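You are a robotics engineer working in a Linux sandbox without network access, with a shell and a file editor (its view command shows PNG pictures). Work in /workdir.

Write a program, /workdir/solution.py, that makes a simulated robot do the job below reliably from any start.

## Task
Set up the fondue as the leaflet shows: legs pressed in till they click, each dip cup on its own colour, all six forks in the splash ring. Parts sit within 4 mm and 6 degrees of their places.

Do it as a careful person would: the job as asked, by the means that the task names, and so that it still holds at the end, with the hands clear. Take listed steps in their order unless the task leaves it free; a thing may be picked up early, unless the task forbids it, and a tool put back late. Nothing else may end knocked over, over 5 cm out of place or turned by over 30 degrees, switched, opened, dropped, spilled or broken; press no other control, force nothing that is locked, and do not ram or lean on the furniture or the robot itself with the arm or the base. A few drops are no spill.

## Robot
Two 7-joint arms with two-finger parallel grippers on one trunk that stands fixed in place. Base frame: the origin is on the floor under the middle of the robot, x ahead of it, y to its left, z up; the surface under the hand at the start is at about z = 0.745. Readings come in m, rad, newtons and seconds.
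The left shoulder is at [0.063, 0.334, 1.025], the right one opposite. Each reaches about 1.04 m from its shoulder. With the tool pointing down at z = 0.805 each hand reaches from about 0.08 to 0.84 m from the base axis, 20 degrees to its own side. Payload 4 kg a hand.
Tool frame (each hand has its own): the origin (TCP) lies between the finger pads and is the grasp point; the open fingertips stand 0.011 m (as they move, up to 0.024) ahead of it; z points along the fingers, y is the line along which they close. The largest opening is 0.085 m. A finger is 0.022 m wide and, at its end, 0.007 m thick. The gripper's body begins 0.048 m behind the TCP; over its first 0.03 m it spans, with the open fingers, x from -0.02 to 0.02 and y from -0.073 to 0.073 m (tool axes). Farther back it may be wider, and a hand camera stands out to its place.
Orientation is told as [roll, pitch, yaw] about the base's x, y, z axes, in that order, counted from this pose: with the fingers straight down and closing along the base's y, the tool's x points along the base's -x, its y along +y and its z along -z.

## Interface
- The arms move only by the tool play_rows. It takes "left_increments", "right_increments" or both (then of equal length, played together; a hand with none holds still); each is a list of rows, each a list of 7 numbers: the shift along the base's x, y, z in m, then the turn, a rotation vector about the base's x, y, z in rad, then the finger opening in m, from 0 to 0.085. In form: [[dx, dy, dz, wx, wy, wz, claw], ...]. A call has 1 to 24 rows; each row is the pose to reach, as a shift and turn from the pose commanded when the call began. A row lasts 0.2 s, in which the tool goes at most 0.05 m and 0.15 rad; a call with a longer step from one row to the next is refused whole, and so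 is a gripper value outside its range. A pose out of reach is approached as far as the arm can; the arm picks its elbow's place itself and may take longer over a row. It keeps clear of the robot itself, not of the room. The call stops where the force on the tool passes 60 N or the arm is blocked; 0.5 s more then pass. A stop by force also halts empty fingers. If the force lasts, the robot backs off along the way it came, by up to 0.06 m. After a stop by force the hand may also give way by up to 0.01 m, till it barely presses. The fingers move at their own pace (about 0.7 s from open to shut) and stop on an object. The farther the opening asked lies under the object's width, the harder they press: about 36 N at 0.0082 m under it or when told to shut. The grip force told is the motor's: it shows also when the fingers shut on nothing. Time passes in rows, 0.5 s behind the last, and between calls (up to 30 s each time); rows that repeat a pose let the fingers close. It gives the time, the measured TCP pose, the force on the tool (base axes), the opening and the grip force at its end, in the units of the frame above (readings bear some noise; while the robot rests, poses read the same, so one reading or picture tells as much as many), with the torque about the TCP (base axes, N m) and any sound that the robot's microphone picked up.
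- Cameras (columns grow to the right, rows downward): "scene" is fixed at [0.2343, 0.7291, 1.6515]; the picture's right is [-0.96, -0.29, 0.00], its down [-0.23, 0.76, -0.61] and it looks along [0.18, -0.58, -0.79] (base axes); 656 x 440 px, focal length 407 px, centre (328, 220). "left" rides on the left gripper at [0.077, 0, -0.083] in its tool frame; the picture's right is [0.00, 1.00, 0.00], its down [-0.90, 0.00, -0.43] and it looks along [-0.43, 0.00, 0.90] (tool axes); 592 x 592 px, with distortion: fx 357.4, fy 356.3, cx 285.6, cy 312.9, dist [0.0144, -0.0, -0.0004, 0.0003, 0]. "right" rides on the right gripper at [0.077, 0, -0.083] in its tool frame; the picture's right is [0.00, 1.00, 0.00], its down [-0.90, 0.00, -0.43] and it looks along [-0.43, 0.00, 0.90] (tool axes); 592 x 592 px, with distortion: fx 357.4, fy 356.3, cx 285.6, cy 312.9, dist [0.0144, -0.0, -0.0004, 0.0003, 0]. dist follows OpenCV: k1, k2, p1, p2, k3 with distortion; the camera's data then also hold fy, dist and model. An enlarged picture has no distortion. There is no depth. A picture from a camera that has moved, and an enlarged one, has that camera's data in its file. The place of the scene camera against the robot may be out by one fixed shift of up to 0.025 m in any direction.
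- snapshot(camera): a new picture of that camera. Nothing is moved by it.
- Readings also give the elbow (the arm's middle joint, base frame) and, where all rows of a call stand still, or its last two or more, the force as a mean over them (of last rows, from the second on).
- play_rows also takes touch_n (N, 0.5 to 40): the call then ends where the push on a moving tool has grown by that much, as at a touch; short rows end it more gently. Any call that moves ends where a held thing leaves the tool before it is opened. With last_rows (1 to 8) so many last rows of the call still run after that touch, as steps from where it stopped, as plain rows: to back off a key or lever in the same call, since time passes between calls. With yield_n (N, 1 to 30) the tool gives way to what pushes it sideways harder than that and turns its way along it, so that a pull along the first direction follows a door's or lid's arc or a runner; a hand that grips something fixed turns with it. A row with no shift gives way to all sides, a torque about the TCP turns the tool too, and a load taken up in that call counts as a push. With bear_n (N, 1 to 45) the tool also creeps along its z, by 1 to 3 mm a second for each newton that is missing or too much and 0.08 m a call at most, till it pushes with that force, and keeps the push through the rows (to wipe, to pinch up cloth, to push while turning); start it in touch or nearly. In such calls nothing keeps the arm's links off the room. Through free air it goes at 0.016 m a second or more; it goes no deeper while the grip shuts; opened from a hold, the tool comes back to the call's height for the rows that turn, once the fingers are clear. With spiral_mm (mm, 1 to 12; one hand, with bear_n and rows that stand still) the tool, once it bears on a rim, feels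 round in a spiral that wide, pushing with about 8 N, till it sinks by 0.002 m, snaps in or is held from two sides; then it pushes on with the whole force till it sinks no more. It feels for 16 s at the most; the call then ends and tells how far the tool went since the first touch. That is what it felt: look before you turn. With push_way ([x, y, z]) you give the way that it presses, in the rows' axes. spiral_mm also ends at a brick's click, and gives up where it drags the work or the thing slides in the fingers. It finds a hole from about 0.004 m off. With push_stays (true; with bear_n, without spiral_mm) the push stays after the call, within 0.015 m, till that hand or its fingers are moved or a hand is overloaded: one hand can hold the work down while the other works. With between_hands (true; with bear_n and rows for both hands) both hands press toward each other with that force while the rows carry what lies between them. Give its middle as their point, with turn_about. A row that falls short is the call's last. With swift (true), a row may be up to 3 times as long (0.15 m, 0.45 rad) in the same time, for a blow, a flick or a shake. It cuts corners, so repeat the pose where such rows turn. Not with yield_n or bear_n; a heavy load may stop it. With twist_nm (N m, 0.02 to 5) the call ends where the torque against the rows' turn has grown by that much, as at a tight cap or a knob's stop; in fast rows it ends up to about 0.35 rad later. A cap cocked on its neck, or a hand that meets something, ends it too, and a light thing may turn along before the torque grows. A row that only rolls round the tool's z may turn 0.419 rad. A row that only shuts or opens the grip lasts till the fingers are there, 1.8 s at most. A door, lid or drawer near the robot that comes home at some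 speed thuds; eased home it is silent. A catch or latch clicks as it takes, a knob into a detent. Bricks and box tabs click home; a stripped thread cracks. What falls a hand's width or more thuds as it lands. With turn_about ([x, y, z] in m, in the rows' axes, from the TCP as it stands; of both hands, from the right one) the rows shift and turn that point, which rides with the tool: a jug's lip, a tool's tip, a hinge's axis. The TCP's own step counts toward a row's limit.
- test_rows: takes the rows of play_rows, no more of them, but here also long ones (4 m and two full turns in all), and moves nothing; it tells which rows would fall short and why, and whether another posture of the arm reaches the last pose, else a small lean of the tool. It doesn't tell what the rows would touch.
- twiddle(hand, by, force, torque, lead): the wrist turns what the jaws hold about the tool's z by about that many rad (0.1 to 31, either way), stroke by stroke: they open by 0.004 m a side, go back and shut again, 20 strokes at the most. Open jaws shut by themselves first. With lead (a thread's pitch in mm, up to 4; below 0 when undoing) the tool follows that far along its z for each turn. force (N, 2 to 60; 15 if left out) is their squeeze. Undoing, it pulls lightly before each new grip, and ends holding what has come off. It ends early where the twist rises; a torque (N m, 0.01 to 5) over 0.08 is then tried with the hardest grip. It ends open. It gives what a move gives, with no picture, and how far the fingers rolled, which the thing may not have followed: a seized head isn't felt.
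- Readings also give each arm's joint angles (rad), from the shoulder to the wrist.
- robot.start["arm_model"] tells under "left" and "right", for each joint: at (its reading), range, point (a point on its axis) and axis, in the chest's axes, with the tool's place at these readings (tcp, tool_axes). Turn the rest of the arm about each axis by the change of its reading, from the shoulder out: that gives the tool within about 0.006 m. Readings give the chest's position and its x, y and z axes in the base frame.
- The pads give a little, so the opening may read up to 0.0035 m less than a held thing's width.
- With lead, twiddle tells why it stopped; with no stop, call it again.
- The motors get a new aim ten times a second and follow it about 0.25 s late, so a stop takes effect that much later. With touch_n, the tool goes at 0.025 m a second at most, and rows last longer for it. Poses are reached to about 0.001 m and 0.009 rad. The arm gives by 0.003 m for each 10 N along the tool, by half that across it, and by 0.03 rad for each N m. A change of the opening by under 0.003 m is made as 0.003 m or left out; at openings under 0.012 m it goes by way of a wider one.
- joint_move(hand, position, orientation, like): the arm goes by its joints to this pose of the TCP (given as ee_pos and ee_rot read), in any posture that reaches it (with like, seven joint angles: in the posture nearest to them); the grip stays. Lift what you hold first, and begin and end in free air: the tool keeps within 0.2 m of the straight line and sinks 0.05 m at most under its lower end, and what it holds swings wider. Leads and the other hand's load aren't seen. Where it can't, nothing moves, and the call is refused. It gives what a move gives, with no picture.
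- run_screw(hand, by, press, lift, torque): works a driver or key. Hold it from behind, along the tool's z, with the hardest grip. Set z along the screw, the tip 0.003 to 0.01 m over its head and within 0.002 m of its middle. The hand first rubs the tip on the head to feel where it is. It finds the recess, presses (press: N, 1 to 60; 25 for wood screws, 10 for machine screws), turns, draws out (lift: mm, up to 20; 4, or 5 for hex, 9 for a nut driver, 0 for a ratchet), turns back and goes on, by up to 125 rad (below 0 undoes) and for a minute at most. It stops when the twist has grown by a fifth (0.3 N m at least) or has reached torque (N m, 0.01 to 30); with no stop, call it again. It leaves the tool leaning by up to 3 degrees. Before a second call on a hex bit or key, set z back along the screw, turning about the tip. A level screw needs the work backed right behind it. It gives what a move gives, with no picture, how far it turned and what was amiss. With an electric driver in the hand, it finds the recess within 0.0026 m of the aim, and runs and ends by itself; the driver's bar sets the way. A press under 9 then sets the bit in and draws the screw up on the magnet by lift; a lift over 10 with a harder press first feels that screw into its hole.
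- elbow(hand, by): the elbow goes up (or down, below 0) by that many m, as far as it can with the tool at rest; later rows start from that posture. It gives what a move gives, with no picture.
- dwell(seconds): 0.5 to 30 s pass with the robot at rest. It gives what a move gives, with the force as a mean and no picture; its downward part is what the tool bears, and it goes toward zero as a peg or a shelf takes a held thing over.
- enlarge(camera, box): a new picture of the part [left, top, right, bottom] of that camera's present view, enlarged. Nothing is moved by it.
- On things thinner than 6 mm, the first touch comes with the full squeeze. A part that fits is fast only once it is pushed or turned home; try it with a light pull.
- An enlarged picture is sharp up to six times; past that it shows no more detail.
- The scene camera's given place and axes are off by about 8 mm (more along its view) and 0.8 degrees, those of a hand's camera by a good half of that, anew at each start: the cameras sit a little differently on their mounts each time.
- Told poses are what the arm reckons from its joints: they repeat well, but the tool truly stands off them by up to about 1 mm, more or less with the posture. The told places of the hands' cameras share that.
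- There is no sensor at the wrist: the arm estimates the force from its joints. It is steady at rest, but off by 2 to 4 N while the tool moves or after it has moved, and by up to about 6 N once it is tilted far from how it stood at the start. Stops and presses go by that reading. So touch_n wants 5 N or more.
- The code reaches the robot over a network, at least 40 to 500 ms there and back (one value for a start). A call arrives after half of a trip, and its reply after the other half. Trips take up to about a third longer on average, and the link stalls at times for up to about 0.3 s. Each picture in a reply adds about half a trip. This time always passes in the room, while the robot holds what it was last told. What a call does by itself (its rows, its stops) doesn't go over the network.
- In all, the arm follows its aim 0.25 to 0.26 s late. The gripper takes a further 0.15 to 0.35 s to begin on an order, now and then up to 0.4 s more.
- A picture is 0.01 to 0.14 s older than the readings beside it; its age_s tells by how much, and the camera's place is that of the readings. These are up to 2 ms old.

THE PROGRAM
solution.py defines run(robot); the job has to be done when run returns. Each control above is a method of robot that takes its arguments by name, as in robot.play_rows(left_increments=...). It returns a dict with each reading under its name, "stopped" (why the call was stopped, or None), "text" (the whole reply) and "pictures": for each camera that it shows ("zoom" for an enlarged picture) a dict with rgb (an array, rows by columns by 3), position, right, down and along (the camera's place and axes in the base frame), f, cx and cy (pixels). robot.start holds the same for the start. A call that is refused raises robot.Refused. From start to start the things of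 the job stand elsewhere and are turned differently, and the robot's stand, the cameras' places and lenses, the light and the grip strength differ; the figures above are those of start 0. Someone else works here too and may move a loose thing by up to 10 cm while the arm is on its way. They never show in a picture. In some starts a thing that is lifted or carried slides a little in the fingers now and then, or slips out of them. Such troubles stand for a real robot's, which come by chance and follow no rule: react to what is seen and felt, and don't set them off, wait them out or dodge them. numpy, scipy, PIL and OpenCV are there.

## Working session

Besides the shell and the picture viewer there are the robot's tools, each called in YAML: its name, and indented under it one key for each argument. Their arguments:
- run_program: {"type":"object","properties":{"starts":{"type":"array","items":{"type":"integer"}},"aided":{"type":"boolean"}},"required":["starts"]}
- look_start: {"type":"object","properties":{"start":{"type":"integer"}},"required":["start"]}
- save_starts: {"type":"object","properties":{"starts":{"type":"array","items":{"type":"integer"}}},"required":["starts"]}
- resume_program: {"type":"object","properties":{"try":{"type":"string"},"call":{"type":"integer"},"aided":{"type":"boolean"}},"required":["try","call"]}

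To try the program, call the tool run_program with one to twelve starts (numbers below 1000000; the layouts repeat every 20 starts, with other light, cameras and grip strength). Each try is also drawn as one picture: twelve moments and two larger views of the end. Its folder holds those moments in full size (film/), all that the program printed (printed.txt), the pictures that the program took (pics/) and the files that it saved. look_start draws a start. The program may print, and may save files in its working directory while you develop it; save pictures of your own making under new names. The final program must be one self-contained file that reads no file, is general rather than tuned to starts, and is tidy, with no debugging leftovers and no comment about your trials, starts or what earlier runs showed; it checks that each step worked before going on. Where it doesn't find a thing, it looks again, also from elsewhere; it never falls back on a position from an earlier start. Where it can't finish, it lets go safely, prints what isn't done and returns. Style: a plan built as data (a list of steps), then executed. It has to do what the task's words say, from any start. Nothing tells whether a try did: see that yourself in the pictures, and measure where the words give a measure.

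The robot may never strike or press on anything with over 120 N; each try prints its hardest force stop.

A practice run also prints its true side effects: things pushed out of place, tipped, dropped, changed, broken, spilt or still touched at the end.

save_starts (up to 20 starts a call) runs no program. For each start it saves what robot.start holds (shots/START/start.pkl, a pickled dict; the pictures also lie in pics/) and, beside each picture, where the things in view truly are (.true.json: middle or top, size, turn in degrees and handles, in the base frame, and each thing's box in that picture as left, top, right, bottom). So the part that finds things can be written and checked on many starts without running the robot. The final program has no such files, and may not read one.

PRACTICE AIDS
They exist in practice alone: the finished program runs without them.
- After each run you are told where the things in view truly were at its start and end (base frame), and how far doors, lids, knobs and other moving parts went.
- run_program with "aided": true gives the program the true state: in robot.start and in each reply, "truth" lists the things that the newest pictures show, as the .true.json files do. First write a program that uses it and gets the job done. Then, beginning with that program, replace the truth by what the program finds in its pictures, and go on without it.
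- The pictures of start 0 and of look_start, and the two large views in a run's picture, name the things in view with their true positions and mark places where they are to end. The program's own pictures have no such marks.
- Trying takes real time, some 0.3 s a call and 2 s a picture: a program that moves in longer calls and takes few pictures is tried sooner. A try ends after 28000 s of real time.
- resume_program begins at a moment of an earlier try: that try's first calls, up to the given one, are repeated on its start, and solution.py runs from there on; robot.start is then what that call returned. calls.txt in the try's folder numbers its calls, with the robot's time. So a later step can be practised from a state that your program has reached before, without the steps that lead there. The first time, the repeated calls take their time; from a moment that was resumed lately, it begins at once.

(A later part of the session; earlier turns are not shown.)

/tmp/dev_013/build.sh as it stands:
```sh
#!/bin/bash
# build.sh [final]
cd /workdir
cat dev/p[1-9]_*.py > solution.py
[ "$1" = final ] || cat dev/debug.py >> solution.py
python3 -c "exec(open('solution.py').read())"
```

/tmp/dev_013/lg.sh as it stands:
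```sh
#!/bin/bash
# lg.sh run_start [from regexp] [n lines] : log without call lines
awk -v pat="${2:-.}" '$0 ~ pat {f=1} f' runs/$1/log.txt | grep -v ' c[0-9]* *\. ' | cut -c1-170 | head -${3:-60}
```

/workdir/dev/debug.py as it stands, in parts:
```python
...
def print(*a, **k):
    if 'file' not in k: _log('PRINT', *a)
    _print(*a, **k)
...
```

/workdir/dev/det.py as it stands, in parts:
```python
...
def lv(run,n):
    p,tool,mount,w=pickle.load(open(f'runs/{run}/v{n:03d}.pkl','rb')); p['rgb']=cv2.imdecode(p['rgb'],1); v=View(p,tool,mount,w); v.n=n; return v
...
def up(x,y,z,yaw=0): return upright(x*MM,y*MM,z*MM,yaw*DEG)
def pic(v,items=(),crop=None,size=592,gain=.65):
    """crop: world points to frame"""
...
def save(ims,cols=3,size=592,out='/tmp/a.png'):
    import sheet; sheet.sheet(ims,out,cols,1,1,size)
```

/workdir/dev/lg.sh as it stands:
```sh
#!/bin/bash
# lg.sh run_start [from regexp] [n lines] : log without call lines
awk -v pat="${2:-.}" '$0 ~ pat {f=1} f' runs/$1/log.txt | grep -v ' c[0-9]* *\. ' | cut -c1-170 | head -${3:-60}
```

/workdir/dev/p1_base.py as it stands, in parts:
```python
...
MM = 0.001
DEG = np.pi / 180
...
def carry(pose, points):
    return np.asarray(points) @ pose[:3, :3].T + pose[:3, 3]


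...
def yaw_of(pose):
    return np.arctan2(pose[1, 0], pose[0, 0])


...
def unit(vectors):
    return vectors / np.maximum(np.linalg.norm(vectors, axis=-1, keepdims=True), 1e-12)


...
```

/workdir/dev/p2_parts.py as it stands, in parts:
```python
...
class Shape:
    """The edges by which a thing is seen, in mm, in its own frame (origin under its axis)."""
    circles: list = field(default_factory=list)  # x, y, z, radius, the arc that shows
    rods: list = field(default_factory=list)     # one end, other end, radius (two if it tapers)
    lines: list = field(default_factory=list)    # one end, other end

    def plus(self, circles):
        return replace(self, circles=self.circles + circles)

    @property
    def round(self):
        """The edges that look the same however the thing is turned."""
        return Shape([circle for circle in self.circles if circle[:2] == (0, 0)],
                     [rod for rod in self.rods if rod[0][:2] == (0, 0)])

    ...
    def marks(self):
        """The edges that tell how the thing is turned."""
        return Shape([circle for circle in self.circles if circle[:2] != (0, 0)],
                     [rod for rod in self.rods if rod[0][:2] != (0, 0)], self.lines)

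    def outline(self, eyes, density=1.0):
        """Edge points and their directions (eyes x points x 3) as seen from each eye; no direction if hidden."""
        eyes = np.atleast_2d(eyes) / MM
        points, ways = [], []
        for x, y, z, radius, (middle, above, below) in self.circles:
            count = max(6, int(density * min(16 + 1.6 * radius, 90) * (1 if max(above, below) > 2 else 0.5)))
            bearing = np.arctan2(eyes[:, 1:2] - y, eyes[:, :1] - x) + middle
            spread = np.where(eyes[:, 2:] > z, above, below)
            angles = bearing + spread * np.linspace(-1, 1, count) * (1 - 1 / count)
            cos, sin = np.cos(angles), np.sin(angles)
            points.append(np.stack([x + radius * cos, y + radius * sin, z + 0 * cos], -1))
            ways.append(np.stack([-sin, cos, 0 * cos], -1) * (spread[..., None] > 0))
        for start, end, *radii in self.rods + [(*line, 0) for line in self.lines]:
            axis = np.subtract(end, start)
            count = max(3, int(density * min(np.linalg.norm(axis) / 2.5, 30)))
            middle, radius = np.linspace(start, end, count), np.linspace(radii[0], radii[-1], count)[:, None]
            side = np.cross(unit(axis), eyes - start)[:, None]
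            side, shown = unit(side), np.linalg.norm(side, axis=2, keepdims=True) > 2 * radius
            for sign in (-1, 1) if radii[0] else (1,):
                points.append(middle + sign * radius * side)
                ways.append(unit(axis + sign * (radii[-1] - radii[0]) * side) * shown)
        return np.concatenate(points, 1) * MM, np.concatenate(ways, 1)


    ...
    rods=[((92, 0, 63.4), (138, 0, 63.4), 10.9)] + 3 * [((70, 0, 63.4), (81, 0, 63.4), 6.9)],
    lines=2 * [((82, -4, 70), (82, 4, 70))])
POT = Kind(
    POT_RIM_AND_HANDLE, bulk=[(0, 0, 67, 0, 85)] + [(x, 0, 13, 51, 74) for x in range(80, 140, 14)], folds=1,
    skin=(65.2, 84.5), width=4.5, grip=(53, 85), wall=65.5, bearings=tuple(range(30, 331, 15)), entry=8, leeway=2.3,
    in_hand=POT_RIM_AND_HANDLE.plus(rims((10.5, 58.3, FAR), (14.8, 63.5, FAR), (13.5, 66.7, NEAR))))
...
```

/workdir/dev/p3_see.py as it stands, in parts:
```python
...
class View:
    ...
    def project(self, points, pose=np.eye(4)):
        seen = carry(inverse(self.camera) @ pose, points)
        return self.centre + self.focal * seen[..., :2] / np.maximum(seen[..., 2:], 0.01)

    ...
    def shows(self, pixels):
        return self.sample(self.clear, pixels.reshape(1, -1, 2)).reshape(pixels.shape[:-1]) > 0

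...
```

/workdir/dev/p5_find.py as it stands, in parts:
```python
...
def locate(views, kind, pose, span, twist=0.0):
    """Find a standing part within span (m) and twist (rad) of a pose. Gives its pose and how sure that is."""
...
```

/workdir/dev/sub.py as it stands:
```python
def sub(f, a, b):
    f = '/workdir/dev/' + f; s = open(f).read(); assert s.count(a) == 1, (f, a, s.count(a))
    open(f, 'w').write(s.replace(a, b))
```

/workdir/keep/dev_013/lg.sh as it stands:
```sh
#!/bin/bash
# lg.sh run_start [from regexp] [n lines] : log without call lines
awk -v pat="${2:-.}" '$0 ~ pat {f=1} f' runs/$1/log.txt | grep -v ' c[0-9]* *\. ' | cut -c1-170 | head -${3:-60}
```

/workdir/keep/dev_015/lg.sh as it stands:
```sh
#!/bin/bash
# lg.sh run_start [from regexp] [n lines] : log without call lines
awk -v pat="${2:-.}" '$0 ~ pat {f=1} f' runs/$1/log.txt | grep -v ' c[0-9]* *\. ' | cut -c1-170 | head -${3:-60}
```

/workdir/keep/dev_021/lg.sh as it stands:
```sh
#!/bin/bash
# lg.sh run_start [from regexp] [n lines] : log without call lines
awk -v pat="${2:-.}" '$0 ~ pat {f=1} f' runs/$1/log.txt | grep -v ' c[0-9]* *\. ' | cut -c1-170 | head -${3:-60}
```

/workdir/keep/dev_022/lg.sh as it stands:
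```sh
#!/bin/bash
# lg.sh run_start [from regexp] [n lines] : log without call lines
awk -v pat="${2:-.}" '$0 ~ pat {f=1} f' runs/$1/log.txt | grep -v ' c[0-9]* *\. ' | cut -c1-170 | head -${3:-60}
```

```bash
cd /workdir; cat dev/debug.py dev/det.py dev/build.sh
```

```text
# ================================================================ development hooks
import pickle as _pk, time as _time, os as _os
np.set_printoptions(suppress=True, precision=1, linewidth=250)
_LOG = []; _J = []; _N = [0]; _FITS = []; _CALLS = [0]
def _log(*a):
    if not _LOG: _LOG.append(open('log.txt', 'w', buffering=1))
    print(f"{_J[0].readings['time']:6.1f} c{_CALLS[0]}" if _J else '', *a, file=_LOG[0])
def _p(pose): return f"{pose[:3,3]*1e3} yaw {yaw_of(pose)/DEG:.1f} tilt {tilt_of(pose)/DEG:.1f}"
_KN = {v: k for k, v in list(globals().items()) if isinstance(v, Kind)}
class _Robot:
    def __init__(s, r): s._r = r; s.start = r.start; s.Refused = r.Refused
    def __getattr__(s, name):
        def f(**kw):
            _CALLS[0] += 1
            try: r = getattr(s._r, name)(**kw)
            except s._r.Refused as e: _log('   REFUSED', name, e); raise
            if name in ('snapshot', 'enlarge'): return r
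            h = kw.get('hand') or ('left' if 'left_increments' in kw else 'right')
            extra = [l[:150] for l in r['text'].split('\n') if l and not l.startswith(('hardest', 'stops so', 'left_', 'right_', 'chest', 'time', 'left joints', 'right joints'))]
            opts = {k: v for k, v in kw.items() if k.endswith(('_n', '_mm'))}
            _log('     .', name[:5], h[0], opts or '', np.array(r[h + '_ee_pos']) * 1e3, 'F', r[h + '_contact_force'], 'w', round(r[h + '_gripper_width'] * 1e3, 1), 'q3', r[h + '_joint angles'][2], 'q7', r[h + '_joint angles'][6], extra or '')
            return r
        return f
def _wrap(owner, name, after):
    f = owner[name] if isinstance(owner, dict) else getattr(owner, name)
    def g(*a, **k):
        _FITS.clear(); t = _time.process_time()
        r = f(*a, **k)
        after(r, _time.process_time() - t, *a, **k); _FITS.clear()
        return r
    if isinstance(owner, dict): owner[name] = g
    else: setattr(owner, name, g)
_fit = fit
def fit(views, shape, pose, *a, **k):
    r = _fit(views, shape, pose, *a, **k); _FITS.append((views, shape, *r)); return r
_view_init = View.__init__
def _vi(v, picture, tool, mount, opening):
    _view_init(v, picture, tool, mount, opening); _N[0] += 1; v.n = _N[0]
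    _os.makedirs('v', exist_ok=True)
    _pk.dump((dict(picture, rgb=cv2.imencode('.jpg', picture['rgb'], [cv2.IMWRITE_JPEG_QUALITY, 97, cv2.IMWRITE_JPEG_SAMPLING_FACTOR, cv2.IMWRITE_JPEG_SAMPLING_FACTOR_444])[1]), tool, mount, opening), open(f'v{v.n:03d}.pkl', 'wb'))
View.__init__ = _vi
def _draw(tag, fits):
    ims = {}
    for views, shape, pose, sup in fits:
        for v in views[:4]:
            if v.n not in ims:
                im = np.clip(255 * (np.clip(v.image, 0, 255) / 255) ** .7, 0, 255); im[v.clear < 1] *= (1, .88, 1.); ims[v.n] = np.ascontiguousarray(im.astype(np.uint8)[:, :, ::-1])
            U = v.project(shape.outline(carry(inverse(pose), v.camera[:3, 3]))[0][0], pose)
            for u in U[v.shows(U)]: cv2.circle(ims[v.n], tuple((u * 16).astype(int)), 16, (0, 255, 0), -1, cv2.LINE_AA, 4)
    for n, im in ims.items(): cv2.imwrite(f'o{n:03d}_{tag}.jpg', im[::-1, ::-1])
    return list(ims)
def _sup(): return ' '.join(f'{f[3]:.2f}' for f in _FITS)
_locate = locate; _QUIET = [0]
def locate(views, kind, pose, span, twist=0.0):
    r = _locate(views, kind, pose, span, twist)
    if len(views) == 1 and span > 3.5 * MM and not _QUIET[0]:
        _log('   locate', _KN[kind], 'sure %.2f' % r[1], 'd', (r[0][:3, 3] - pose[:3, 3]) * 1e3, 'dyaw %.1f' % (wrap(yaw_of(r[0]) - yaw_of(pose)) / DEG), _p(r[0]), _draw('loc', _FITS[-1:]))
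    return r
_wrap(globals(), 'calibrate', lambda r, t, *a: _log('cal', _p(r[1]), [1e3 * x for x in difference(inverse(CAMERA) @ r[0], np.eye(4))], _sup()))
_wrap(Job, 'calibrated_views', lambda r, t, s, arm: _log('error', arm.error * 1e3))
_wrap(globals(), 'find_leaflet', lambda r, t, *a: _log('leaflet', _p(r), _sup(), '%.1fs' % t))
def _t(x): return f"{_KN[x.kind][:3]}{x.colour[:1]}({x.pose[0,3]*1e3:.0f},{x.pose[1,3]*1e3:.0f} s{x.sureness:.2f}{' FALLEN' if x.fallen else ''})"
_wrap(Job, 'find_standing', lambda r, t, s, v: _log('STOCK %.1fs' % t, v[0].n, v[-1].n, 'new:', *map(_t, r), '| old:', *[_t(x) for x in s.room.loose if x not in r]))
def _mv(m):
    a, b = m.thing.pose @ m.grasp.pose, m.goal @ m.grasp.pose
    return f"{m.arm.name} cost {m.cost:.1f} lean {np.arccos(min(1,-a[2,2]))/DEG:.0f}->{np.arccos(min(1,-b[2,2]))/DEG:.0f} w {m.grasp.width*1e3:.0f} {'seat' if m.to_seat else 'OPEN'} {_p(m.goal)}"
_wrap(Job, 'choose', lambda r, t, s, step, things: _log('STEP', step.name, '%.1fs' % t, _p(r.thing.pose), _mv(r)))
_wrap(globals(), 'however_it_lies', lambda r, t, v, sort, place: _log('   lies', len(v), 'views', v[0].n, '%.1fs' % t, place * 1e3, '->', r.middle * 1e3, 'yaw %.0f tilt %.1f sure %.2f' % (yaw_of(r.pose) / DEG, tilt_of(r.pose) / DEG, r.sureness), _draw('lies', _FITS[-1:]) if len(v) < 5 else ''))
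_ml = Job.measure_load
def _measure_load(s, arm, view):
    _FITS.clear(); before = s.load.pose; r = _ml(s, arm, view); d = s.load.pose @ inverse(before)
    c = np.array([0, 0, fingertip(arm.width) - np.ptp(s.load.kind.grip) / 2 * MM])
    _log('   load', _sup(), 'slid', (carry(d, c) - c) * 1e3, 'turned deg', difference(d, np.eye(4))[1] / DEG, 'foot', (s.load.pose[:3, 3] - before[:3, 3]) * 1e3, _draw('load', _FITS))
    return r
Job.measure_load = _measure_load
_wrap(Job, 'measure_host', lambda r, t, s, step, view: _log('   host', _sup(), _p(s.room.placed[step.host].pose), _draw('host', _FITS) if step.kind is FORK else ''))
_lg = Job.let_go
def _let_go(s, arm, *a):
    _log('   let go at', _p(arm.pose @ s.load.pose), 'level %.1f' % (((arm.pose @ s.load.pose)[2, 3] - TABLE) * 1e3)); return _lg(s, arm, *a)
Job.let_go = _let_go
_in = Job.measure
def _measure(s, views, thing, *twist):
    _QUIET[0] = 1; _FITS.clear(); before = thing.pose; r = _in(s, views, thing, *twist); _QUIET[0] = 0; k = thing.kind
    st = [t for t in PLAN if t.sort == thing.sort and t.host in s.room.placed]
    seat = s.room.seat_near(st[0], thing.pose) if st else None
    near = seat is not None and gap(seat, thing.pose) < .02
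    if near or not r or len(views) == 1:
        ref = seat if near else before
        _log('   inspect' if len(views) == 1 else '   INSPECT4' if len(views) < 5 else '     review', _KN[k], thing.colour, r, 'sure %.2f' % thing.sureness, 'off', carry(thing.pose - ref, (0, 0, k.top / 2)) * 1e3, 'dyaw %.1f' % (wrap(yaw_of(thing.pose) - yaw_of(ref), 2 * np.pi / k.folds) / DEG) if k.folds else '', 'tilt %.1f' % (tilt_of(thing.pose) / DEG), _draw('insp', _FITS[-1:]) if len(views) < 5 else '')
    _FITS.clear()
    return r
Job.measure = _measure
_ji = Job.__init__
def _init(s, robot): _ji(s, robot); _J[:] = [s]
Job.__init__ = _init
_print = print
def print(*a, **k):
    if 'file' not in k: _log('PRINT', *a)
    _print(*a, **k)
_run = run
def run(robot):
    try: _run(_Robot(robot))
    except Exception:
        import traceback; _log(traceback.format_exc()); raise
    import resource; _log('peak MB', resource.getrusage(resource.RUSAGE_SELF).ru_maxrss // 1000, 'cpu', round(_time.process_time()))
import pickle,time,json,sys,glob; sys.path.insert(0,'dev')
for f in('p1_base','p2_parts','p3_see','p4_arm','p5_find','p5b_stray','p6_room'): exec(open(f'dev/{f}.py').read())
np.set_printoptions(suppress=True,precision=2,linewidth=200)
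def truth(s):
    T={}
    for f in glob.glob(f'shots/{s%20}/pics/*.true.json'):
        for t in json.load(open(f))['things']: T[t['name'],tuple(t['centre'])]=t
    return list(T.values())
def views_of(f):
    d=pickle.load(open(f,'rb'))
    return [View(p,t,d[a]['mount'],.085) for a in d for p,t in d[a]['views']],d['left']['board']
KN={'burner':BURNER,'reg':REGULATOR,'leg':LEG,'cup':CUP,'ring':POT_RING,'pot':POT,'splash':SPLASH_RING,'fork':FORK}
def near(T,p):
    t=min(T,key=lambda t:np.hypot(*(np.array(t['centre'][:2])-p[:2,3]))); return t['name'][:12],round(1e3*np.hypot(*(np.array(t['centre'][:2])-p[:2,3]))),t['yaw']
def lv(run,n):
    p,tool,mount,w=pickle.load(open(f'runs/{run}/v{n:03d}.pkl','rb')); p['rgb']=cv2.imdecode(p['rgb'],1); v=View(p,tool,mount,w); v.n=n; return v
def first(run): return [lv(run,n) for n in (*range(8,14),*range(20,26))]
def up(x,y,z,yaw=0): return upright(x*MM,y*MM,z*MM,yaw*DEG)
def pic(v,items=(),crop=None,size=592,gain=.65):
    """crop: world points to frame"""
    im=np.clip(255*(np.clip(v.image,0,255)/255)**gain,0,255); im[v.clear<1]*=(1,.88,1.); im=np.ascontiguousarray(im.astype(np.uint8)[:,:,::-1])
    lo,k=np.zeros(2),size/v.size[0]
    if crop is not None:
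        U=v.project(crop); s=np.ptp(U,axis=0).max()+30; lo=(U.max(0)+U.min(0))/2-s/2; k=size/s
    im=cv2.warpAffine(im,np.array([[k,0,-k*lo[0]],[0,k,-k*lo[1]]]),(size,size),flags=cv2.INTER_CUBIC)
    for i,(s,p) in enumerate(items):
        U=v.project(s.outline(carry(inverse(p),v.camera[:3,3]))[0][0],p)
        for u in (U[v.shows(U)]-lo)*k: cv2.circle(im,tuple((u*16).astype(int)),14,[(0,255,0),(255,0,255),(255,255,0)][i%3],-1,cv2.LINE_AA,4)
    return im
def save(ims,cols=3,size=592,out='/tmp/a.png'):
    import sheet; sheet.sheet(ims,out,cols,1,1,size)
#!/bin/bash
# build.sh [final]
cd /workdir
cat $(LC_ALL=C ls dev/p[1-9]*.py) > solution.py
[ "$1" = final ] || cat dev/debug.py >> solution.py
python3 -c "exec(open('solution.py').read())"
```

```bash
cd /workdir; rm -rf keep/dev_028; cp -r dev keep/dev_028; cat dev/sub.py; dev/lg.sh 028_start46 '.' 400 | grep -n -A22 'STEP pot ' | sed -n '1,60p' | cut -c1-220
```

```text
def sub(f, a, b):
    f = '/workdir/dev/' + f; s = open(f).read(); assert s.count(a) == 1, (f, a, s.count(a))
    open(f, 'w').write(s.replace(a, b))
61: 336.2 c179 STEP pot ring 0.0s [437.1 571.4 745. ] yaw -36.1 tilt 0.0 left cost 0.1 lean 0->0 w 8 seat [371.1 132.9 821.7] yaw -80.6 tilt 0.0
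62- 343.9 c184    locate POT_RING sure 0.72 d [ 0.1 -1.1  0. ] dyaw 0.1 [437.2 570.3 745. ] yaw -36.0 tilt 0.0 [56]
63- 356.0 c191    load 0.77 0.78 slid [-0.   0.3  0.2] turned deg [ 0.   0.5 -1. ] foot [1.  0.3 0.2] [57]
64- 356.0 c191    host  [371.1 132.9 745. ] yaw -80.6 tilt 0.0 
65- 360.5 c193    let go at [371.4 132.6 821.2] yaw -80.5 tilt 0.3 level 76.2
66- 363.4 c196    inspect POT_RING  True sure 0.74 off [ 0.5  0.  -0.2] dyaw -0.0 tilt 0.1 [58]
67: 363.4 c196 STEP pot 0.1s [ 299.5 -156.5  745. ] yaw 5.4 tilt 0.0 left cost 0.4 lean 0->0 w 5 seat [371.3 132.9 826.8] yaw -60.6 tilt 0.0
68- 370.6 c199    locate POT sure 0.76 d [ 0.3 -0.7 -0. ] dyaw 0.3 [ 299.8 -157.3  745. ] yaw 5.7 tilt 0.0 [59]
69- 386.5 c206    load 0.13 0.29 slid [-0.  0. -0.] turned deg [-0. -0. -0.] foot [0. 0. 0.] [60]
70- 386.5 c206    host 0.69 [371.6 132.9 821.5] yaw -80.7 tilt 0.1 
71- 390.4 c210    load 0.12 0.32 slid [-0.  0. -0.] turned deg [-0. -0. -0.] foot [0. 0. 0.] [61]
72- 390.4 c210    host 0.67 [371.6 133.1 821.5] yaw -80.6 tilt 0.1 
73- 394.3 c214    load 0.11 0.33 slid [-0.  0. -0.] turned deg [-0. -0. -0.] foot [0. 0. 0.] [62]
74- 394.3 c214    host 0.69 [371.6 132.9 821.5] yaw -80.6 tilt 0.1 
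75- 415.4 c219    load 0.11 0.35 slid [-0.4 -0.5 12.2] turned deg [ 0.1 -3.9  0.6] foot [-5.7 -0.7 12.1] [63]
76- 415.4 c219    host 0.65 [371.6 133.4 821.5] yaw -80.4 tilt 0.1 
77- 422.7 c223 PRINT pot: the part does not go into its seat
78- 431.8 c227    load 0.27 0.64 slid [ 3.6 -0.6  9.2] turned deg [0.5 0.4 2.3] foot [ 1.6 -1.6  9.9] [64]
79- 436.1 c229    let go at [ 299.7 -156.8  742.7] yaw 5.9 tilt 0.3 level -2.3
80- 474.7 c250 STOCK 0.0s 65 72 new: | old: FOR(541,-100 s0.88) SPL(662,523 s0.69) FOR(491,-100 s0.88) FOR(491,-190 s0.82) FOR(541,-146 s0.84) FOR(541,-190 s0.89) FOR(491,-1
81: 474.7 c250 STEP pot 0.1s [ 299.7 -156.8  744.9] yaw 7.1 tilt 0.5 right cost 1.8 lean 1->0 w 5 seat [372.2 133.1 826.8] yaw -60.6 tilt 0.0
82- 484.4 c253    locate POT sure 0.81 d [-0.3 -1.5  0. ] dyaw 0.2 [ 299.4 -158.3  744.9] yaw 7.2 tilt 0.5 [73]
83- 500.2 c260    load 0.70 0.56 slid [ 0.2  1.1 -1.3] turned deg [-0.6 -0.2 -1.2] foot [-1.4  1.8 -0.6] [74]
84- 500.2 c260    host 0.80 [371.2 133.2 821.5] yaw -80.4 tilt 0.1 
85- 504.3 c262    let go at [371.5 132.5 827.5] yaw -60.7 tilt 0.2 level 82.5
86- 536.7 c273    INSPECT4 POT  True sure 0.62 off [1.8 0.2 0.7] dyaw -0.1 tilt 0.8 [75, 76, 77, 78]
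87- 536.7 c273 STEP splash ring 0.0s [661.6 522.6 746.2] yaw -14.2 tilt 0.2 left cost 0.3 lean 0->0 w 57 seat [373.  132.9 904.9] yaw -20.7 tilt 0.0
88- 556.5 c278    locate SPLASH_RING sure 0.83 d [0.1 0.3 0. ] dyaw 0.1 [661.7 522.9 746.2] yaw -14.2 tilt 0.2 [79]
89- 568.2 c283 PRINT splash ring: the part has slipped out of the fingers
90- 595.6 c301      review SPLASH_RING  False sure 0.14 off [0. 0. 0.] dyaw 0.0 tilt 0.0 
91- 595.6 c301 STOCK 2.4s 80 87 new: | old: FOR(541,-100 s0.78) FOR(491,-100 s0.75) FOR(491,-190 s0.87) FOR(540,-145 s0.81) FOR(541,-190 s0.85) FOR(491,-145 s0.81)
92- 595.6 c301 PRINT splash ring: the part was not found
93- 624.8 c318      review SPLASH_RING  False sure 0.10 off [0. 0. 0.] dyaw 0.0 tilt 0.0 
94- 624.8 c318 STOCK 2.2s 88 95 new: SPL(526,273 s0.45) | old: FOR(541,-100 s0.86) FOR(490,-100 s0.83) FOR(491,-189 s0.78) FOR(541,-145 s0.87) FOR(540,-190 s0.81) FOR(490,-1
95- 624.8 c318 STEP splash ring 0.0s [526.4 272.9 745. ] yaw 27.4 tilt 0.0 left cost 0.6 lean 0->0 w 57 seat [373.5 133.2 904.9] yaw 99.3 tilt 0.0
96- 634.4 c322    locate SPLASH_RING sure 0.40 d [-1.   1.5 -0. ] dyaw 0.4 [525.4 274.5 745. ] yaw 27.9 tilt 0.0 [96]
97- 642.1 c325 PRINT splash ring: the fingers did not close on the part
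98- 670.4 c345      review SPLASH_RING  False sure 0.18 off [0. 0. 0.] dyaw 0.0 tilt 0.0 
99- 670.4 c345      review SPLASH_RING  False sure 0.11 off [0. 0. 0.] dyaw 0.0 tilt 0.0 
100- 670.4 c345 STOCK 2.5s 97 104 new: | old: FOR(541,-100 s0.85) FOR(491,-100 s0.77) FOR(491,-190 s0.81) FOR(541,-145 s0.89) FOR(541,-190 s0.87) FOR(491,-145 s0.80)
101- 670.4 c345 PRINT splash ring: the part was not found
102- 701.9 c362      review SPLASH_RING  False sure 0.12 off [0. 0. 0.] dyaw 0.0 tilt 0.0 
103- 701.9 c362 STOCK 2.2s 105 112 new: SPL(537,256 s0.55) | old: FOR(540,-101 s0.72) FOR(490,-101 s0.72) FOR(491,-190 s0.85) FOR(540,-146 s0.75) FOR(541,-190 s0.80) FOR(491,
```

```bash
cd /workdir; for s in 50 49; do dev/lg.sh 028_start$s '.' 400 | grep -A8 'STEP pot [0-9]' | cut -c1-220; done
```

```text
 381.6 c209 STEP pot 0.1s [ 472.4 -320.5  745. ] yaw -105.3 tilt 0.0 right cost 1.5 lean 0->0 w 5 seat [518.3 -27.2 826.8] yaw -70.0 tilt 0.0
 390.6 c213    locate POT sure 0.58 d [-0.6  0.4 -0. ] dyaw 3.8 [ 471.8 -320.1  745. ] yaw -101.5 tilt 0.0 [63]
 403.6 c220    load 0.69 0.67 slid [ 0.  -0.2 -0.1] turned deg [-1.1 -0.2  0. ] foot [-0.2  1.1  1.1] [64]
 403.6 c220    host 1.00 1.00 0.83 [518.6 -27.9 821.4] yaw 30.2 tilt 0.1 
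 408.2 c222    let go at [518.7 -27.2 826.3] yaw -70.0 tilt 0.2 level 81.3
 431.4 c233    INSPECT4 POT  True sure 0.74 off [ 1.2  0.8 -0.5] dyaw -3.6 tilt 0.1 [65, 66, 67, 68]
 431.4 c233 STEP splash ring 0.0s [721.7 432.4 745. ] yaw 8.3 tilt 0.0 left cost 0.4 lean 0->0 w 57 seat [518.7 -27.8 904.9] yaw -30.1 tilt 0.0
 452.7 c238    locate SPLASH_RING sure 0.45 d [0.9 2.9 0. ] dyaw -1.0 [722.6 435.4 745. ] yaw 7.3 tilt 0.0 [69]
 465.7 c246    load 0.34 0.77 slid [ 2.9  0.2 -0.2] turned deg [-0.  -0.   0.1] foot [ 2.9  0.2 -0.2] [70]
 377.4 c236 STEP pot 0.1s [ 419.  -237.2  745.1] yaw -96.1 tilt 0.2 right cost 1.7 lean 0->0 w 5 seat [385.8  71.8 826.8] yaw 110.1 tilt 0.0
 397.4 c240    locate POT sure 0.67 d [ 0.5  0.8 -0. ] dyaw 0.3 [ 419.5 -236.4  745.1] yaw -95.8 tilt 0.2 [70]
 418.2 c247    load 0.39 0.67 slid [-1.3 -0.3 -0.1] turned deg [-0.9 -0.4  2. ] foot [0.5 0.8 0.9] [71]
 418.2 c247    host 0.70 [385.4  72.5 821.6] yaw -29.2 tilt 0.3 
 421.8 c249    let go at [385.8  71.9 826.7] yaw 110.2 tilt 0.1 level 81.7
 446.7 c260    INSPECT4 POT  True sure 0.64 off [ 2.  -0.9 -0.4] dyaw 0.1 tilt 0.6 [72, 73, 74, 75]
 446.7 c260 STEP splash ring 0.0s [580.5 455.2 745.4] yaw 0.2 tilt 0.4 left cost 0.3 lean 0->0 w 57 seat [386.9  71.5 904.9] yaw -29.8 tilt 0.0
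 465.6 c265    locate SPLASH_RING sure 0.76 d [-0.2  0.4  0. ] dyaw -1.9 [580.3 455.5 745.4] yaw -1.7 tilt 0.4 [76]
 477.3 c272    load 0.81 0.81 slid [ 0.   0.5 -0.4] turned deg [0.1 0.4 0.1] foot [ 0.1  0.5 -0.4] [77]
```

```bash
cd /workdir; ls runs | head -100 | tr '\n' ' '; echo; python3 - <<'E'
import re,glob
rows=[]
for f in sorted(glob.glob('runs/0*/log.txt')):
    n=int(f.split('/')[1][:3])
    if n<11: continue
    step=None
    for l in open(f):
        m=re.search(r'STEP (.*?) \d+\.\ds',l)
        if m: step=m.group(1)
        m=re.search(r'load ([\d. ]+) slid \[(.*?)\] turned deg \[(.*?)\]',l)
        if m:
            s=list(map(float,m.group(1).split())); v=list(map(float,m.group(2).split())); t=list(map(float,m.group(3).split()))
            if abs(v[2])>5 or abs(v[0])>4 or max(s)<0.42: print(f.split('/')[1],step,s,v,t)
E
```

```text
002_start0 003_start0 004_start6 005_start6 006_start0 007_start0 008_start1 008_start12 008_start3 008_start9 009_start3 013_start0 013_start12 013_start2 013_start4 013_start5 013_start6 013_start7 013_start8 014_start1 014_start10 014_start11 014_start13 014_start3 014_start9 015_start14 015_start15 015_start16 015_start17 015_start18 015_start19 016_start20 016_start21 016_start22 016_start23 016_start24 016_start25 016_start26 016_start27 017_start1 017_start4 017_start7 018_start24 018_start7 019_start28 019_start29 019_start30 019_start31 019_start32 019_start33 019_start34 019_start35 020_start36 020_start37 020_start38 020_start39 020_start40 020_start41 020_start42 020_start43 021_start0 021_start12 021_start14 021_start17 021_start2 021_start5 021_start8 022_start1 022_start12 022_start13 022_start16 022_start3 022_start4 022_start7 022_start9 023_start4 024_start7 025_start13 026_start3 027_start3 028_start44 028_start45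 028_start46 028_start47 028_start48 028_start49 028_start50 028_start51 
013_start0 leg 2 [0.62, 0.68] [-1.4, -0.0, 5.9] [0.0, -1.5, 0.0]
013_start6 blue dip cup [0.46, 0.51] [4.6, 0.1, -6.6] [-0.7, 3.7, -0.0]
013_start6 blue dip cup [0.58, 0.96] [-4.7, 1.2, 4.4] [-3.0, -5.5, 0.1]
013_start7 fork 6 [0.58, 0.9] [4.1, -0.1, -0.2] [-0.6, -0.1, 0.0]
013_start7 white dip cup [0.0, 0.3] [0.0, 0.0, 0.0] [0.0, -0.0, 0.0]
013_start7 white dip cup [0.13, 0.24] [0.0, 0.0, 0.0] [0.0, -0.0, 0.0]
013_start7 white dip cup [0.12, 0.25] [0.0, 0.0, 0.0] [0.0, -0.0, 0.0]
015_start16 pot [0.5, 0.73] [0.4, -0.4, 6.6] [-0.4, 3.1, -0.1]
015_start19 white dip cup [0.4, 0.28] [0.7, -0.0, -0.2] [-0.2, 1.2, 0.3]
016_start23 pot [0.0, 0.8] [0.3, -0.2, 8.8] [-0.4, 0.8, -0.1]
016_start24 blue dip cup [0.41, 0.41] [-0.0, 1.5, -0.7] [1.5, 0.5, -0.0]
019_start34 pot [0.45, 0.84] [1.2, 0.3, 6.9] [0.9, 2.1, 0.6]
020_start42 white dip cup [0.15, 0.91] [0.3, 0.1, 9.4] [-2.5, -1.2, 0.0]
020_start43 pot ring [0.38, 0.5] [-1.6, -0.5, 6.8] [2.0, 1.7, -0.5]
021_start0 splash ring [0.21, 0.87] [0.0, -0.1, 5.3] [-0.1, -0.1, -0.1]
021_start14 yellow dip cup [0.44, 0.92] [-0.0, -0.2, 5.8] [0.2, 0.1, -0.0]
022_start1 leg 1 [0.51, 0.67] [0.9, 0.1, 14.0] [-0.1, 5.3, -0.0]
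022_start1 pot [0.35, 0.75] [-4.1, -0.0, 4.4] [0.0, -0.6, 3.5]
022_start13 fork 4 [0.41, 0.37] [-0.4, 0.5, 0.1] [-0.3, 2.2, 0.1]
022_start16 leg 2 [0.66, 0.82] [0.6, 0.4, 7.6] [0.8, -4.6, -0.0]
022_start16 leg 3 [0.5, 0.73] [1.8, 0.2, 11.4] [-0.5, -0.1, 0.0]
022_start4 fork 2 [0.33, 0.31] [0.0, -0.0, 0.0] [-0.0, -0.0, -0.0]
022_start4 fork 2 [0.35, 0.32] [0.8, -0.9, -1.0] [-0.4, -0.2, 0.6]
022_start4 fork 2 [0.39, 0.34] [0.4, -0.0, -0.4] [-0.0, -0.3, 0.0]
022_start4 fork 2 [0.3, 0.32] [-0.0, -0.0, 0.0] [-0.0, -0.0, 0.0]
022_start4 fork 4 [0.18, 0.26] [-0.0, -0.0, 0.0] [-0.0, 0.0, -0.0]
022_start4 fork 5 [0.32, 0.39] [0.3, 0.0, 6.6] [-0.4, -1.1, -0.7]
022_start4 fork 5 [0.16, 0.12] [0.0, -0.0, -0.0] [-0.0, -0.0, 0.0]
022_start7 fork 2 [0.34, 0.41] [-12.1, -0.3, 0.1] [0.0, -1.9, -0.3]
022_start7 fork 3 [0.15, 0.35] [5.7, 0.8, -4.2] [0.2, 7.9, 0.0]
022_start7 fork 3 [0.16, 0.2] [0.0, -0.0, 0.0] [-0.0, 0.0, 0.0]
022_start7 fork 3 [0.2, 0.21] [0.0, -0.0, 0.0] [-0.0, 0.0, 0.0]
022_start7 fork 3 [0.15, 0.21] [0.0, -0.0, 0.0] [-0.0, 0.0, 0.0]
022_start7 fork 3 [0.06, 0.12] [0.0, -0.0, 0.0] [-0.0, 0.0, 0.0]
022_start9 fork 1 [0.31, 0.36] [0.0, -0.0, 0.0] [-0.0, -0.0, -0.0]
022_start9 fork 6 [0.41, 0.29] [-0.8, 0.3, -0.2] [-0.3, 0.2, -0.1]
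026_start3 fork 5 [0.39, 0.25] [-0.0, -0.3, -1.0] [0.1, -0.3, 0.0]
028_start46 pot [0.13, 0.29] [-0.0, 0.0, -0.0] [-0.0, -0.0, -0.0]
028_start46 pot [0.12, 0.32] [-0.0, 0.0, -0.0] [-0.0, -0.0, -0.0]
028_start46 pot [0.11, 0.33] [-0.0, 0.0, -0.0] [-0.0, -0.0, -0.0]
028_start46 pot [0.11, 0.35] [-0.4, -0.5, 12.2] [0.1, -3.9, 0.6]
028_start46 pot [0.27, 0.64] [3.6, -0.6, 9.2] [0.5, 0.4, 2.3]
028_start51 burner cup [0.4, 0.89] [0.1, -0.8, 5.7] [-0.3, 0.6, 0.0]
```

```bash
cd /workdir; cat > /tmp/t1.py <<'E'
exec(open('dev/det.py').read())
import re
def load_case(run,n_loc,pose,n):
    return
run='028_start46'
vl=lv(run,59)
pot=up(299.8,-157.3,745,5.7)
for l in open(f'runs/{run}/log.txt'):
    if re.search(r' c(19[7-9]|20\d|21\d|22[0-9]) ',l): print(l.rstrip()[:200])
E
python3 /tmp/t1.py
```

```text
 363.4 c197      . play_ l  [411.3 172.1 897.7] F [0.0, 1.0, 0.9] w 24.9 q3 -0.045 q7 0.365
 365.2 c198      . joint l  [293.4 -91.2 894.2] F [-0.7, -1.0, 1.5] w 25.3 q3 0.009 q7 -1.15
 370.6 c199    locate POT sure 0.76 d [ 0.3 -0.7 -0. ] dyaw 0.3 [ 299.8 -157.3  745. ] yaw 5.7 tilt 0.0 [59]
 370.6 c200      . play_ l {'touch_n': 7} [293.6 -92.  821.7] F [0.0, 0.0, 1.3] w 24.9 q3 0.012 q7 -1.157
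 374.8 c201      . play_ l  [293.6 -92.1 821.8] F [0.1, -0.5, 1.4] w 4.7 q3 0.01 q7 -1.155
 376.1 c202      . play_ l  [293.4 -92.  927. ] F [-0.8, -1.5, -4.3] w 4.7 q3 0.014 q7 -1.161
 378.0 c203      . play_ l  [ 293.7  -91.5 1001.6] F [-0.1, -1.4, -4.4] w 4.7 q3 0.01 q7 -1.155
 379.3 c204      . joint l  [ 428.4  165.3 1001.5] F [-1.5, -1.4, -2.2] w 5.1 q3 -0.026 q7 0.634
 385.4 c205      . play_ l  [428.7 164.7 936.7] F [0.7, -1.4, -3.4] w 5.1 q3 -0.03 q7 0.628
 386.5 c206    load 0.13 0.29 slid [-0.  0. -0.] turned deg [-0. -0. -0.] foot [0. 0. 0.] [60]
 386.5 c206    host 0.69 [371.6 132.9 821.5] yaw -80.7 tilt 0.1
 386.5 c207      . play_ l  [429.2 165.2 921.1] F [-1.1, 0.2, 0.9] w 4.7 q3 -0.033 q7 0.641
 388.1 c208      . play_ l {'touch_n': 7} [428.7 164.8 920.1] F [-2.9, -1.1, -1.9] w 4.7 q3 -0.035 q7 0.644 ["stopped in row 3 (left hand): the force on the tool changed by as much as was asked; the c
 389.5 c209      . play_ l  [428.6 165.6 935.5] F [0.0, -1.1, -3.0] w 4.7 q3 -0.033 q7 0.63
 390.4 c210    load 0.12 0.32 slid [-0.  0. -0.] turned deg [-0. -0. -0.] foot [0. 0. 0.] [61]
 390.4 c210    host 0.67 [371.6 133.1 821.5] yaw -80.6 tilt 0.1
 390.4 c211      . play_ l  [428.5 165.1 921.1] F [0.1, 0.7, -0.1] w 4.7 q3 -0.035 q7 0.63
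 392.1 c212      . play_ l {'touch_n': 7} [429.  164.6 920.1] F [-0.8, -1.3, -2.8] w 4.7 q3 -0.037 q7 0.634 ["stopped in row 3 (left hand): the force on the tool changed by as much as was asked; the c
 393.4 c213      . play_ l  [428.7 165.5 935.3] F [-1.0, -0.6, -5.4] w 4.7 q3 -0.035 q7 0.618
 394.3 c214    load 0.11 0.33 slid [-0.  0. -0.] turned deg [-0. -0. -0.] foot [0. 0. 0.] [62]
 394.3 c214    host 0.69 [371.6 132.9 821.5] yaw -80.6 tilt 0.1
 394.3 c215      . play_ l  [428.6 165.1 920.9] F [0.8, 0.2, 1.7] w 4.7 q3 -0.038 q7 0.628
 396.0 c216      . play_ l {'touch_n': 7} [427.7 165.6 919.7] F [-0.1, 0.2, 0.0] w 4.7 q3 -0.042 q7 0.634 ["stopped in row 3 (left hand): the force on the tool changed by as much as was asked; the com
 397.4 c217      . play_ l {'bear_n': 10, 'spiral_mm': 4} [427.5 166.2 918.9] F [-0.7, -4.2, 3.8] w 4.7 q3 -0.054 q7 0.628 ['the left tool went since the first touch: [-0.0006, 0.0006, -0.0004]']
 414.5 c218      . play_ l  [427.6 167.6 933.7] F [0.4, -0.2, -4.1] w 4.7 q3 -0.049 q7 0.6
 415.4 c219    load 0.11 0.35 slid [-0.4 -0.5 12.2] turned deg [ 0.1 -3.9  0.6] foot [-5.7 -0.7 12.1] [63]
 415.4 c219    host 0.65 [371.6 133.4 821.5] yaw -80.4 tilt 0.1
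 415.4 c220      . play_ l  [428.3 167.4 929.9] F [-2.2, -0.2, -2.2] w 4.7 q3 -0.059 q7 0.648
 417.0 c221      . play_ l {'touch_n': 7} [428.7 167.2 924.4] F [-0.9, -0.3, -0.5] w 4.7 q3 -0.061 q7 0.648 ["stopped in row 4 (left hand): the force on the tool changed by as much as was asked; the c
 418.5 c222      . play_ l {'bear_n': 10, 'spiral_mm': 4} [427.8 166.8 918.8] F [-1.4, -0.2, -0.6] w 4.7 q3 -0.061 q7 0.649 ['the left tool went since the first touch: [-0.0007, -0.0003, -0.0054]', 's
 421.5 c223      . play_ l  [428.4 167.3 946.3] F [-0.5, -0.1, -1.7] w 5.1 q3 -0.065 q7 0.646
 422.7 c223 PRINT pot: the part does not go into its seat
 422.7 c224      . play_ l  [ 428.2  167.  1015.4] F [-0.1, -1.2, -5.7] w 5.1 q3 -0.07 q7 0.639
 423.9 c225      . joint l  [ 292.8  -92.  1013.3] F [-1.9, 0.4, -2.2] w 4.7 q3 0.007 q7 -1.223
 430.2 c226      . play_ l  [292.5 -92.7 867.4] F [-0.8, -2.0, -3.0] w 5.1 q3 0.01 q7 -1.262
 431.8 c227    load 0.27 0.64 slid [ 3.6 -0.6  9.2] turned deg [0.5 0.4 2.3] foot [ 1.6 -1.6  9.9] [64]
 431.8 c228      . play_ l  [288.6 -93.  858.6] F [-1.0, 0.2, -1.8] w 5.1 q3 0.016 q7 -1.293
 433.4 c229      . play_ l {'touch_n': 7} [288.7 -92.8 840.4] F [-0.9, 0.4, -1.2] w 4.7 q3 0.016 q7 -1.293 ["stopped in row 8 (left hand): the force on the tool changed by as much as was asked; the co
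 436.1 c229    let go at [ 299.7 -156.8  742.7] yaw 5.9 tilt 0.3 level -2.3
```

```bash
cd /workdir; python3 - <<'E'
import sys; sys.path.insert(0,'dev')
from sub import sub
sub('p2_parts.py','''    lines: list = field(default_factory=list)    # one end, other end
''','''    lines: list = field(default_factory=list)    # one end, other end
    wall: tuple = None                           # height and radius of a wall that may hide the rods and lines
''')
sub('p2_parts.py','''[rod for rod in self.rods if rod[0][:2] != (0, 0)], self.lines)
''','''[rod for rod in self.rods if rod[0][:2] != (0, 0)], self.lines, self.wall)

    def behind_wall(self, points, eyes):
        if not self.wall:
            return False
        height, radius = self.wall
        sight = eyes[:, None] - points
        passing = points + sight * (height - points[..., 2:]) / np.maximum(sight[..., 2:], 1)
        return np.linalg.norm(passing[..., :2], axis=2, keepdims=True) < radius
''')
sub('p2_parts.py','''                points.append(middle + sign * radius * side)
                ways.append(unit(axis + sign * (radii[-1] - radii[0]) * side) * shown)
''','''                points.append(middle + sign * radius * side)
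                way = unit(axis + sign * (radii[-1] - radii[0]) * side) * shown
                ways.append(np.where(self.behind_wall(points[-1], eyes), 0, way + 0 * middle))
''')
sub('p2_parts.py','''    lines=2 * [((82, -4, 70), (82, 4, 70))])''','''    lines=2 * [((82, -4, 70), (82, 4, 70))], wall=(84.5, 67))''')
E
grep -n "ways.append" dev/p2_parts.py
cat > /tmp/t2.py <<'E'
exec(open('dev/det.py').read())
v=lv('028_start50',63)
p0=up(472.4,-320.5,745,-105.3)
p,s=locate([v],POT,p0,4*MM,0.06); print(p[:3,3]*1e3,yaw_of(p)/DEG,s)
v2=lv('028_start49',70)
p2,s=locate([v2],POT,up(419,-237.2,745.1,-96.1),4*MM,0.06); print(p2[:3,3]*1e3,yaw_of(p2)/DEG,s)
def pic2(v,sh,p):
    im=pic(v)
    P,W=sh.outline(carry(inverse(p),v.camera[:3,3]))
    U=v.project(P[0][W[0].any(1)],p)
    for u in U[v.shows(U)]: cv2.circle(im,tuple((u*16).astype(int)),18,(0,255,0),-1,cv2.LINE_AA,4)
    return im
save([pic2(v,POT.shape,p),pic2(v2,POT.shape,p2)],2)
E
python3 /tmp/t2.py
```

```text
52:            ways.append(np.stack([-sin, cos, 0 * cos], -1) * (spread[..., None] > 0))
62:                ways.append(np.where(self.behind_wall(points[-1], eyes), 0, way + 0 * middle))
[ 471.81 -320.05  745.  ] -105.1177566496435 0.6535243575101519
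[ 420.04 -236.06  745.1 ] -95.86177756524312 0.6066504127641419
```

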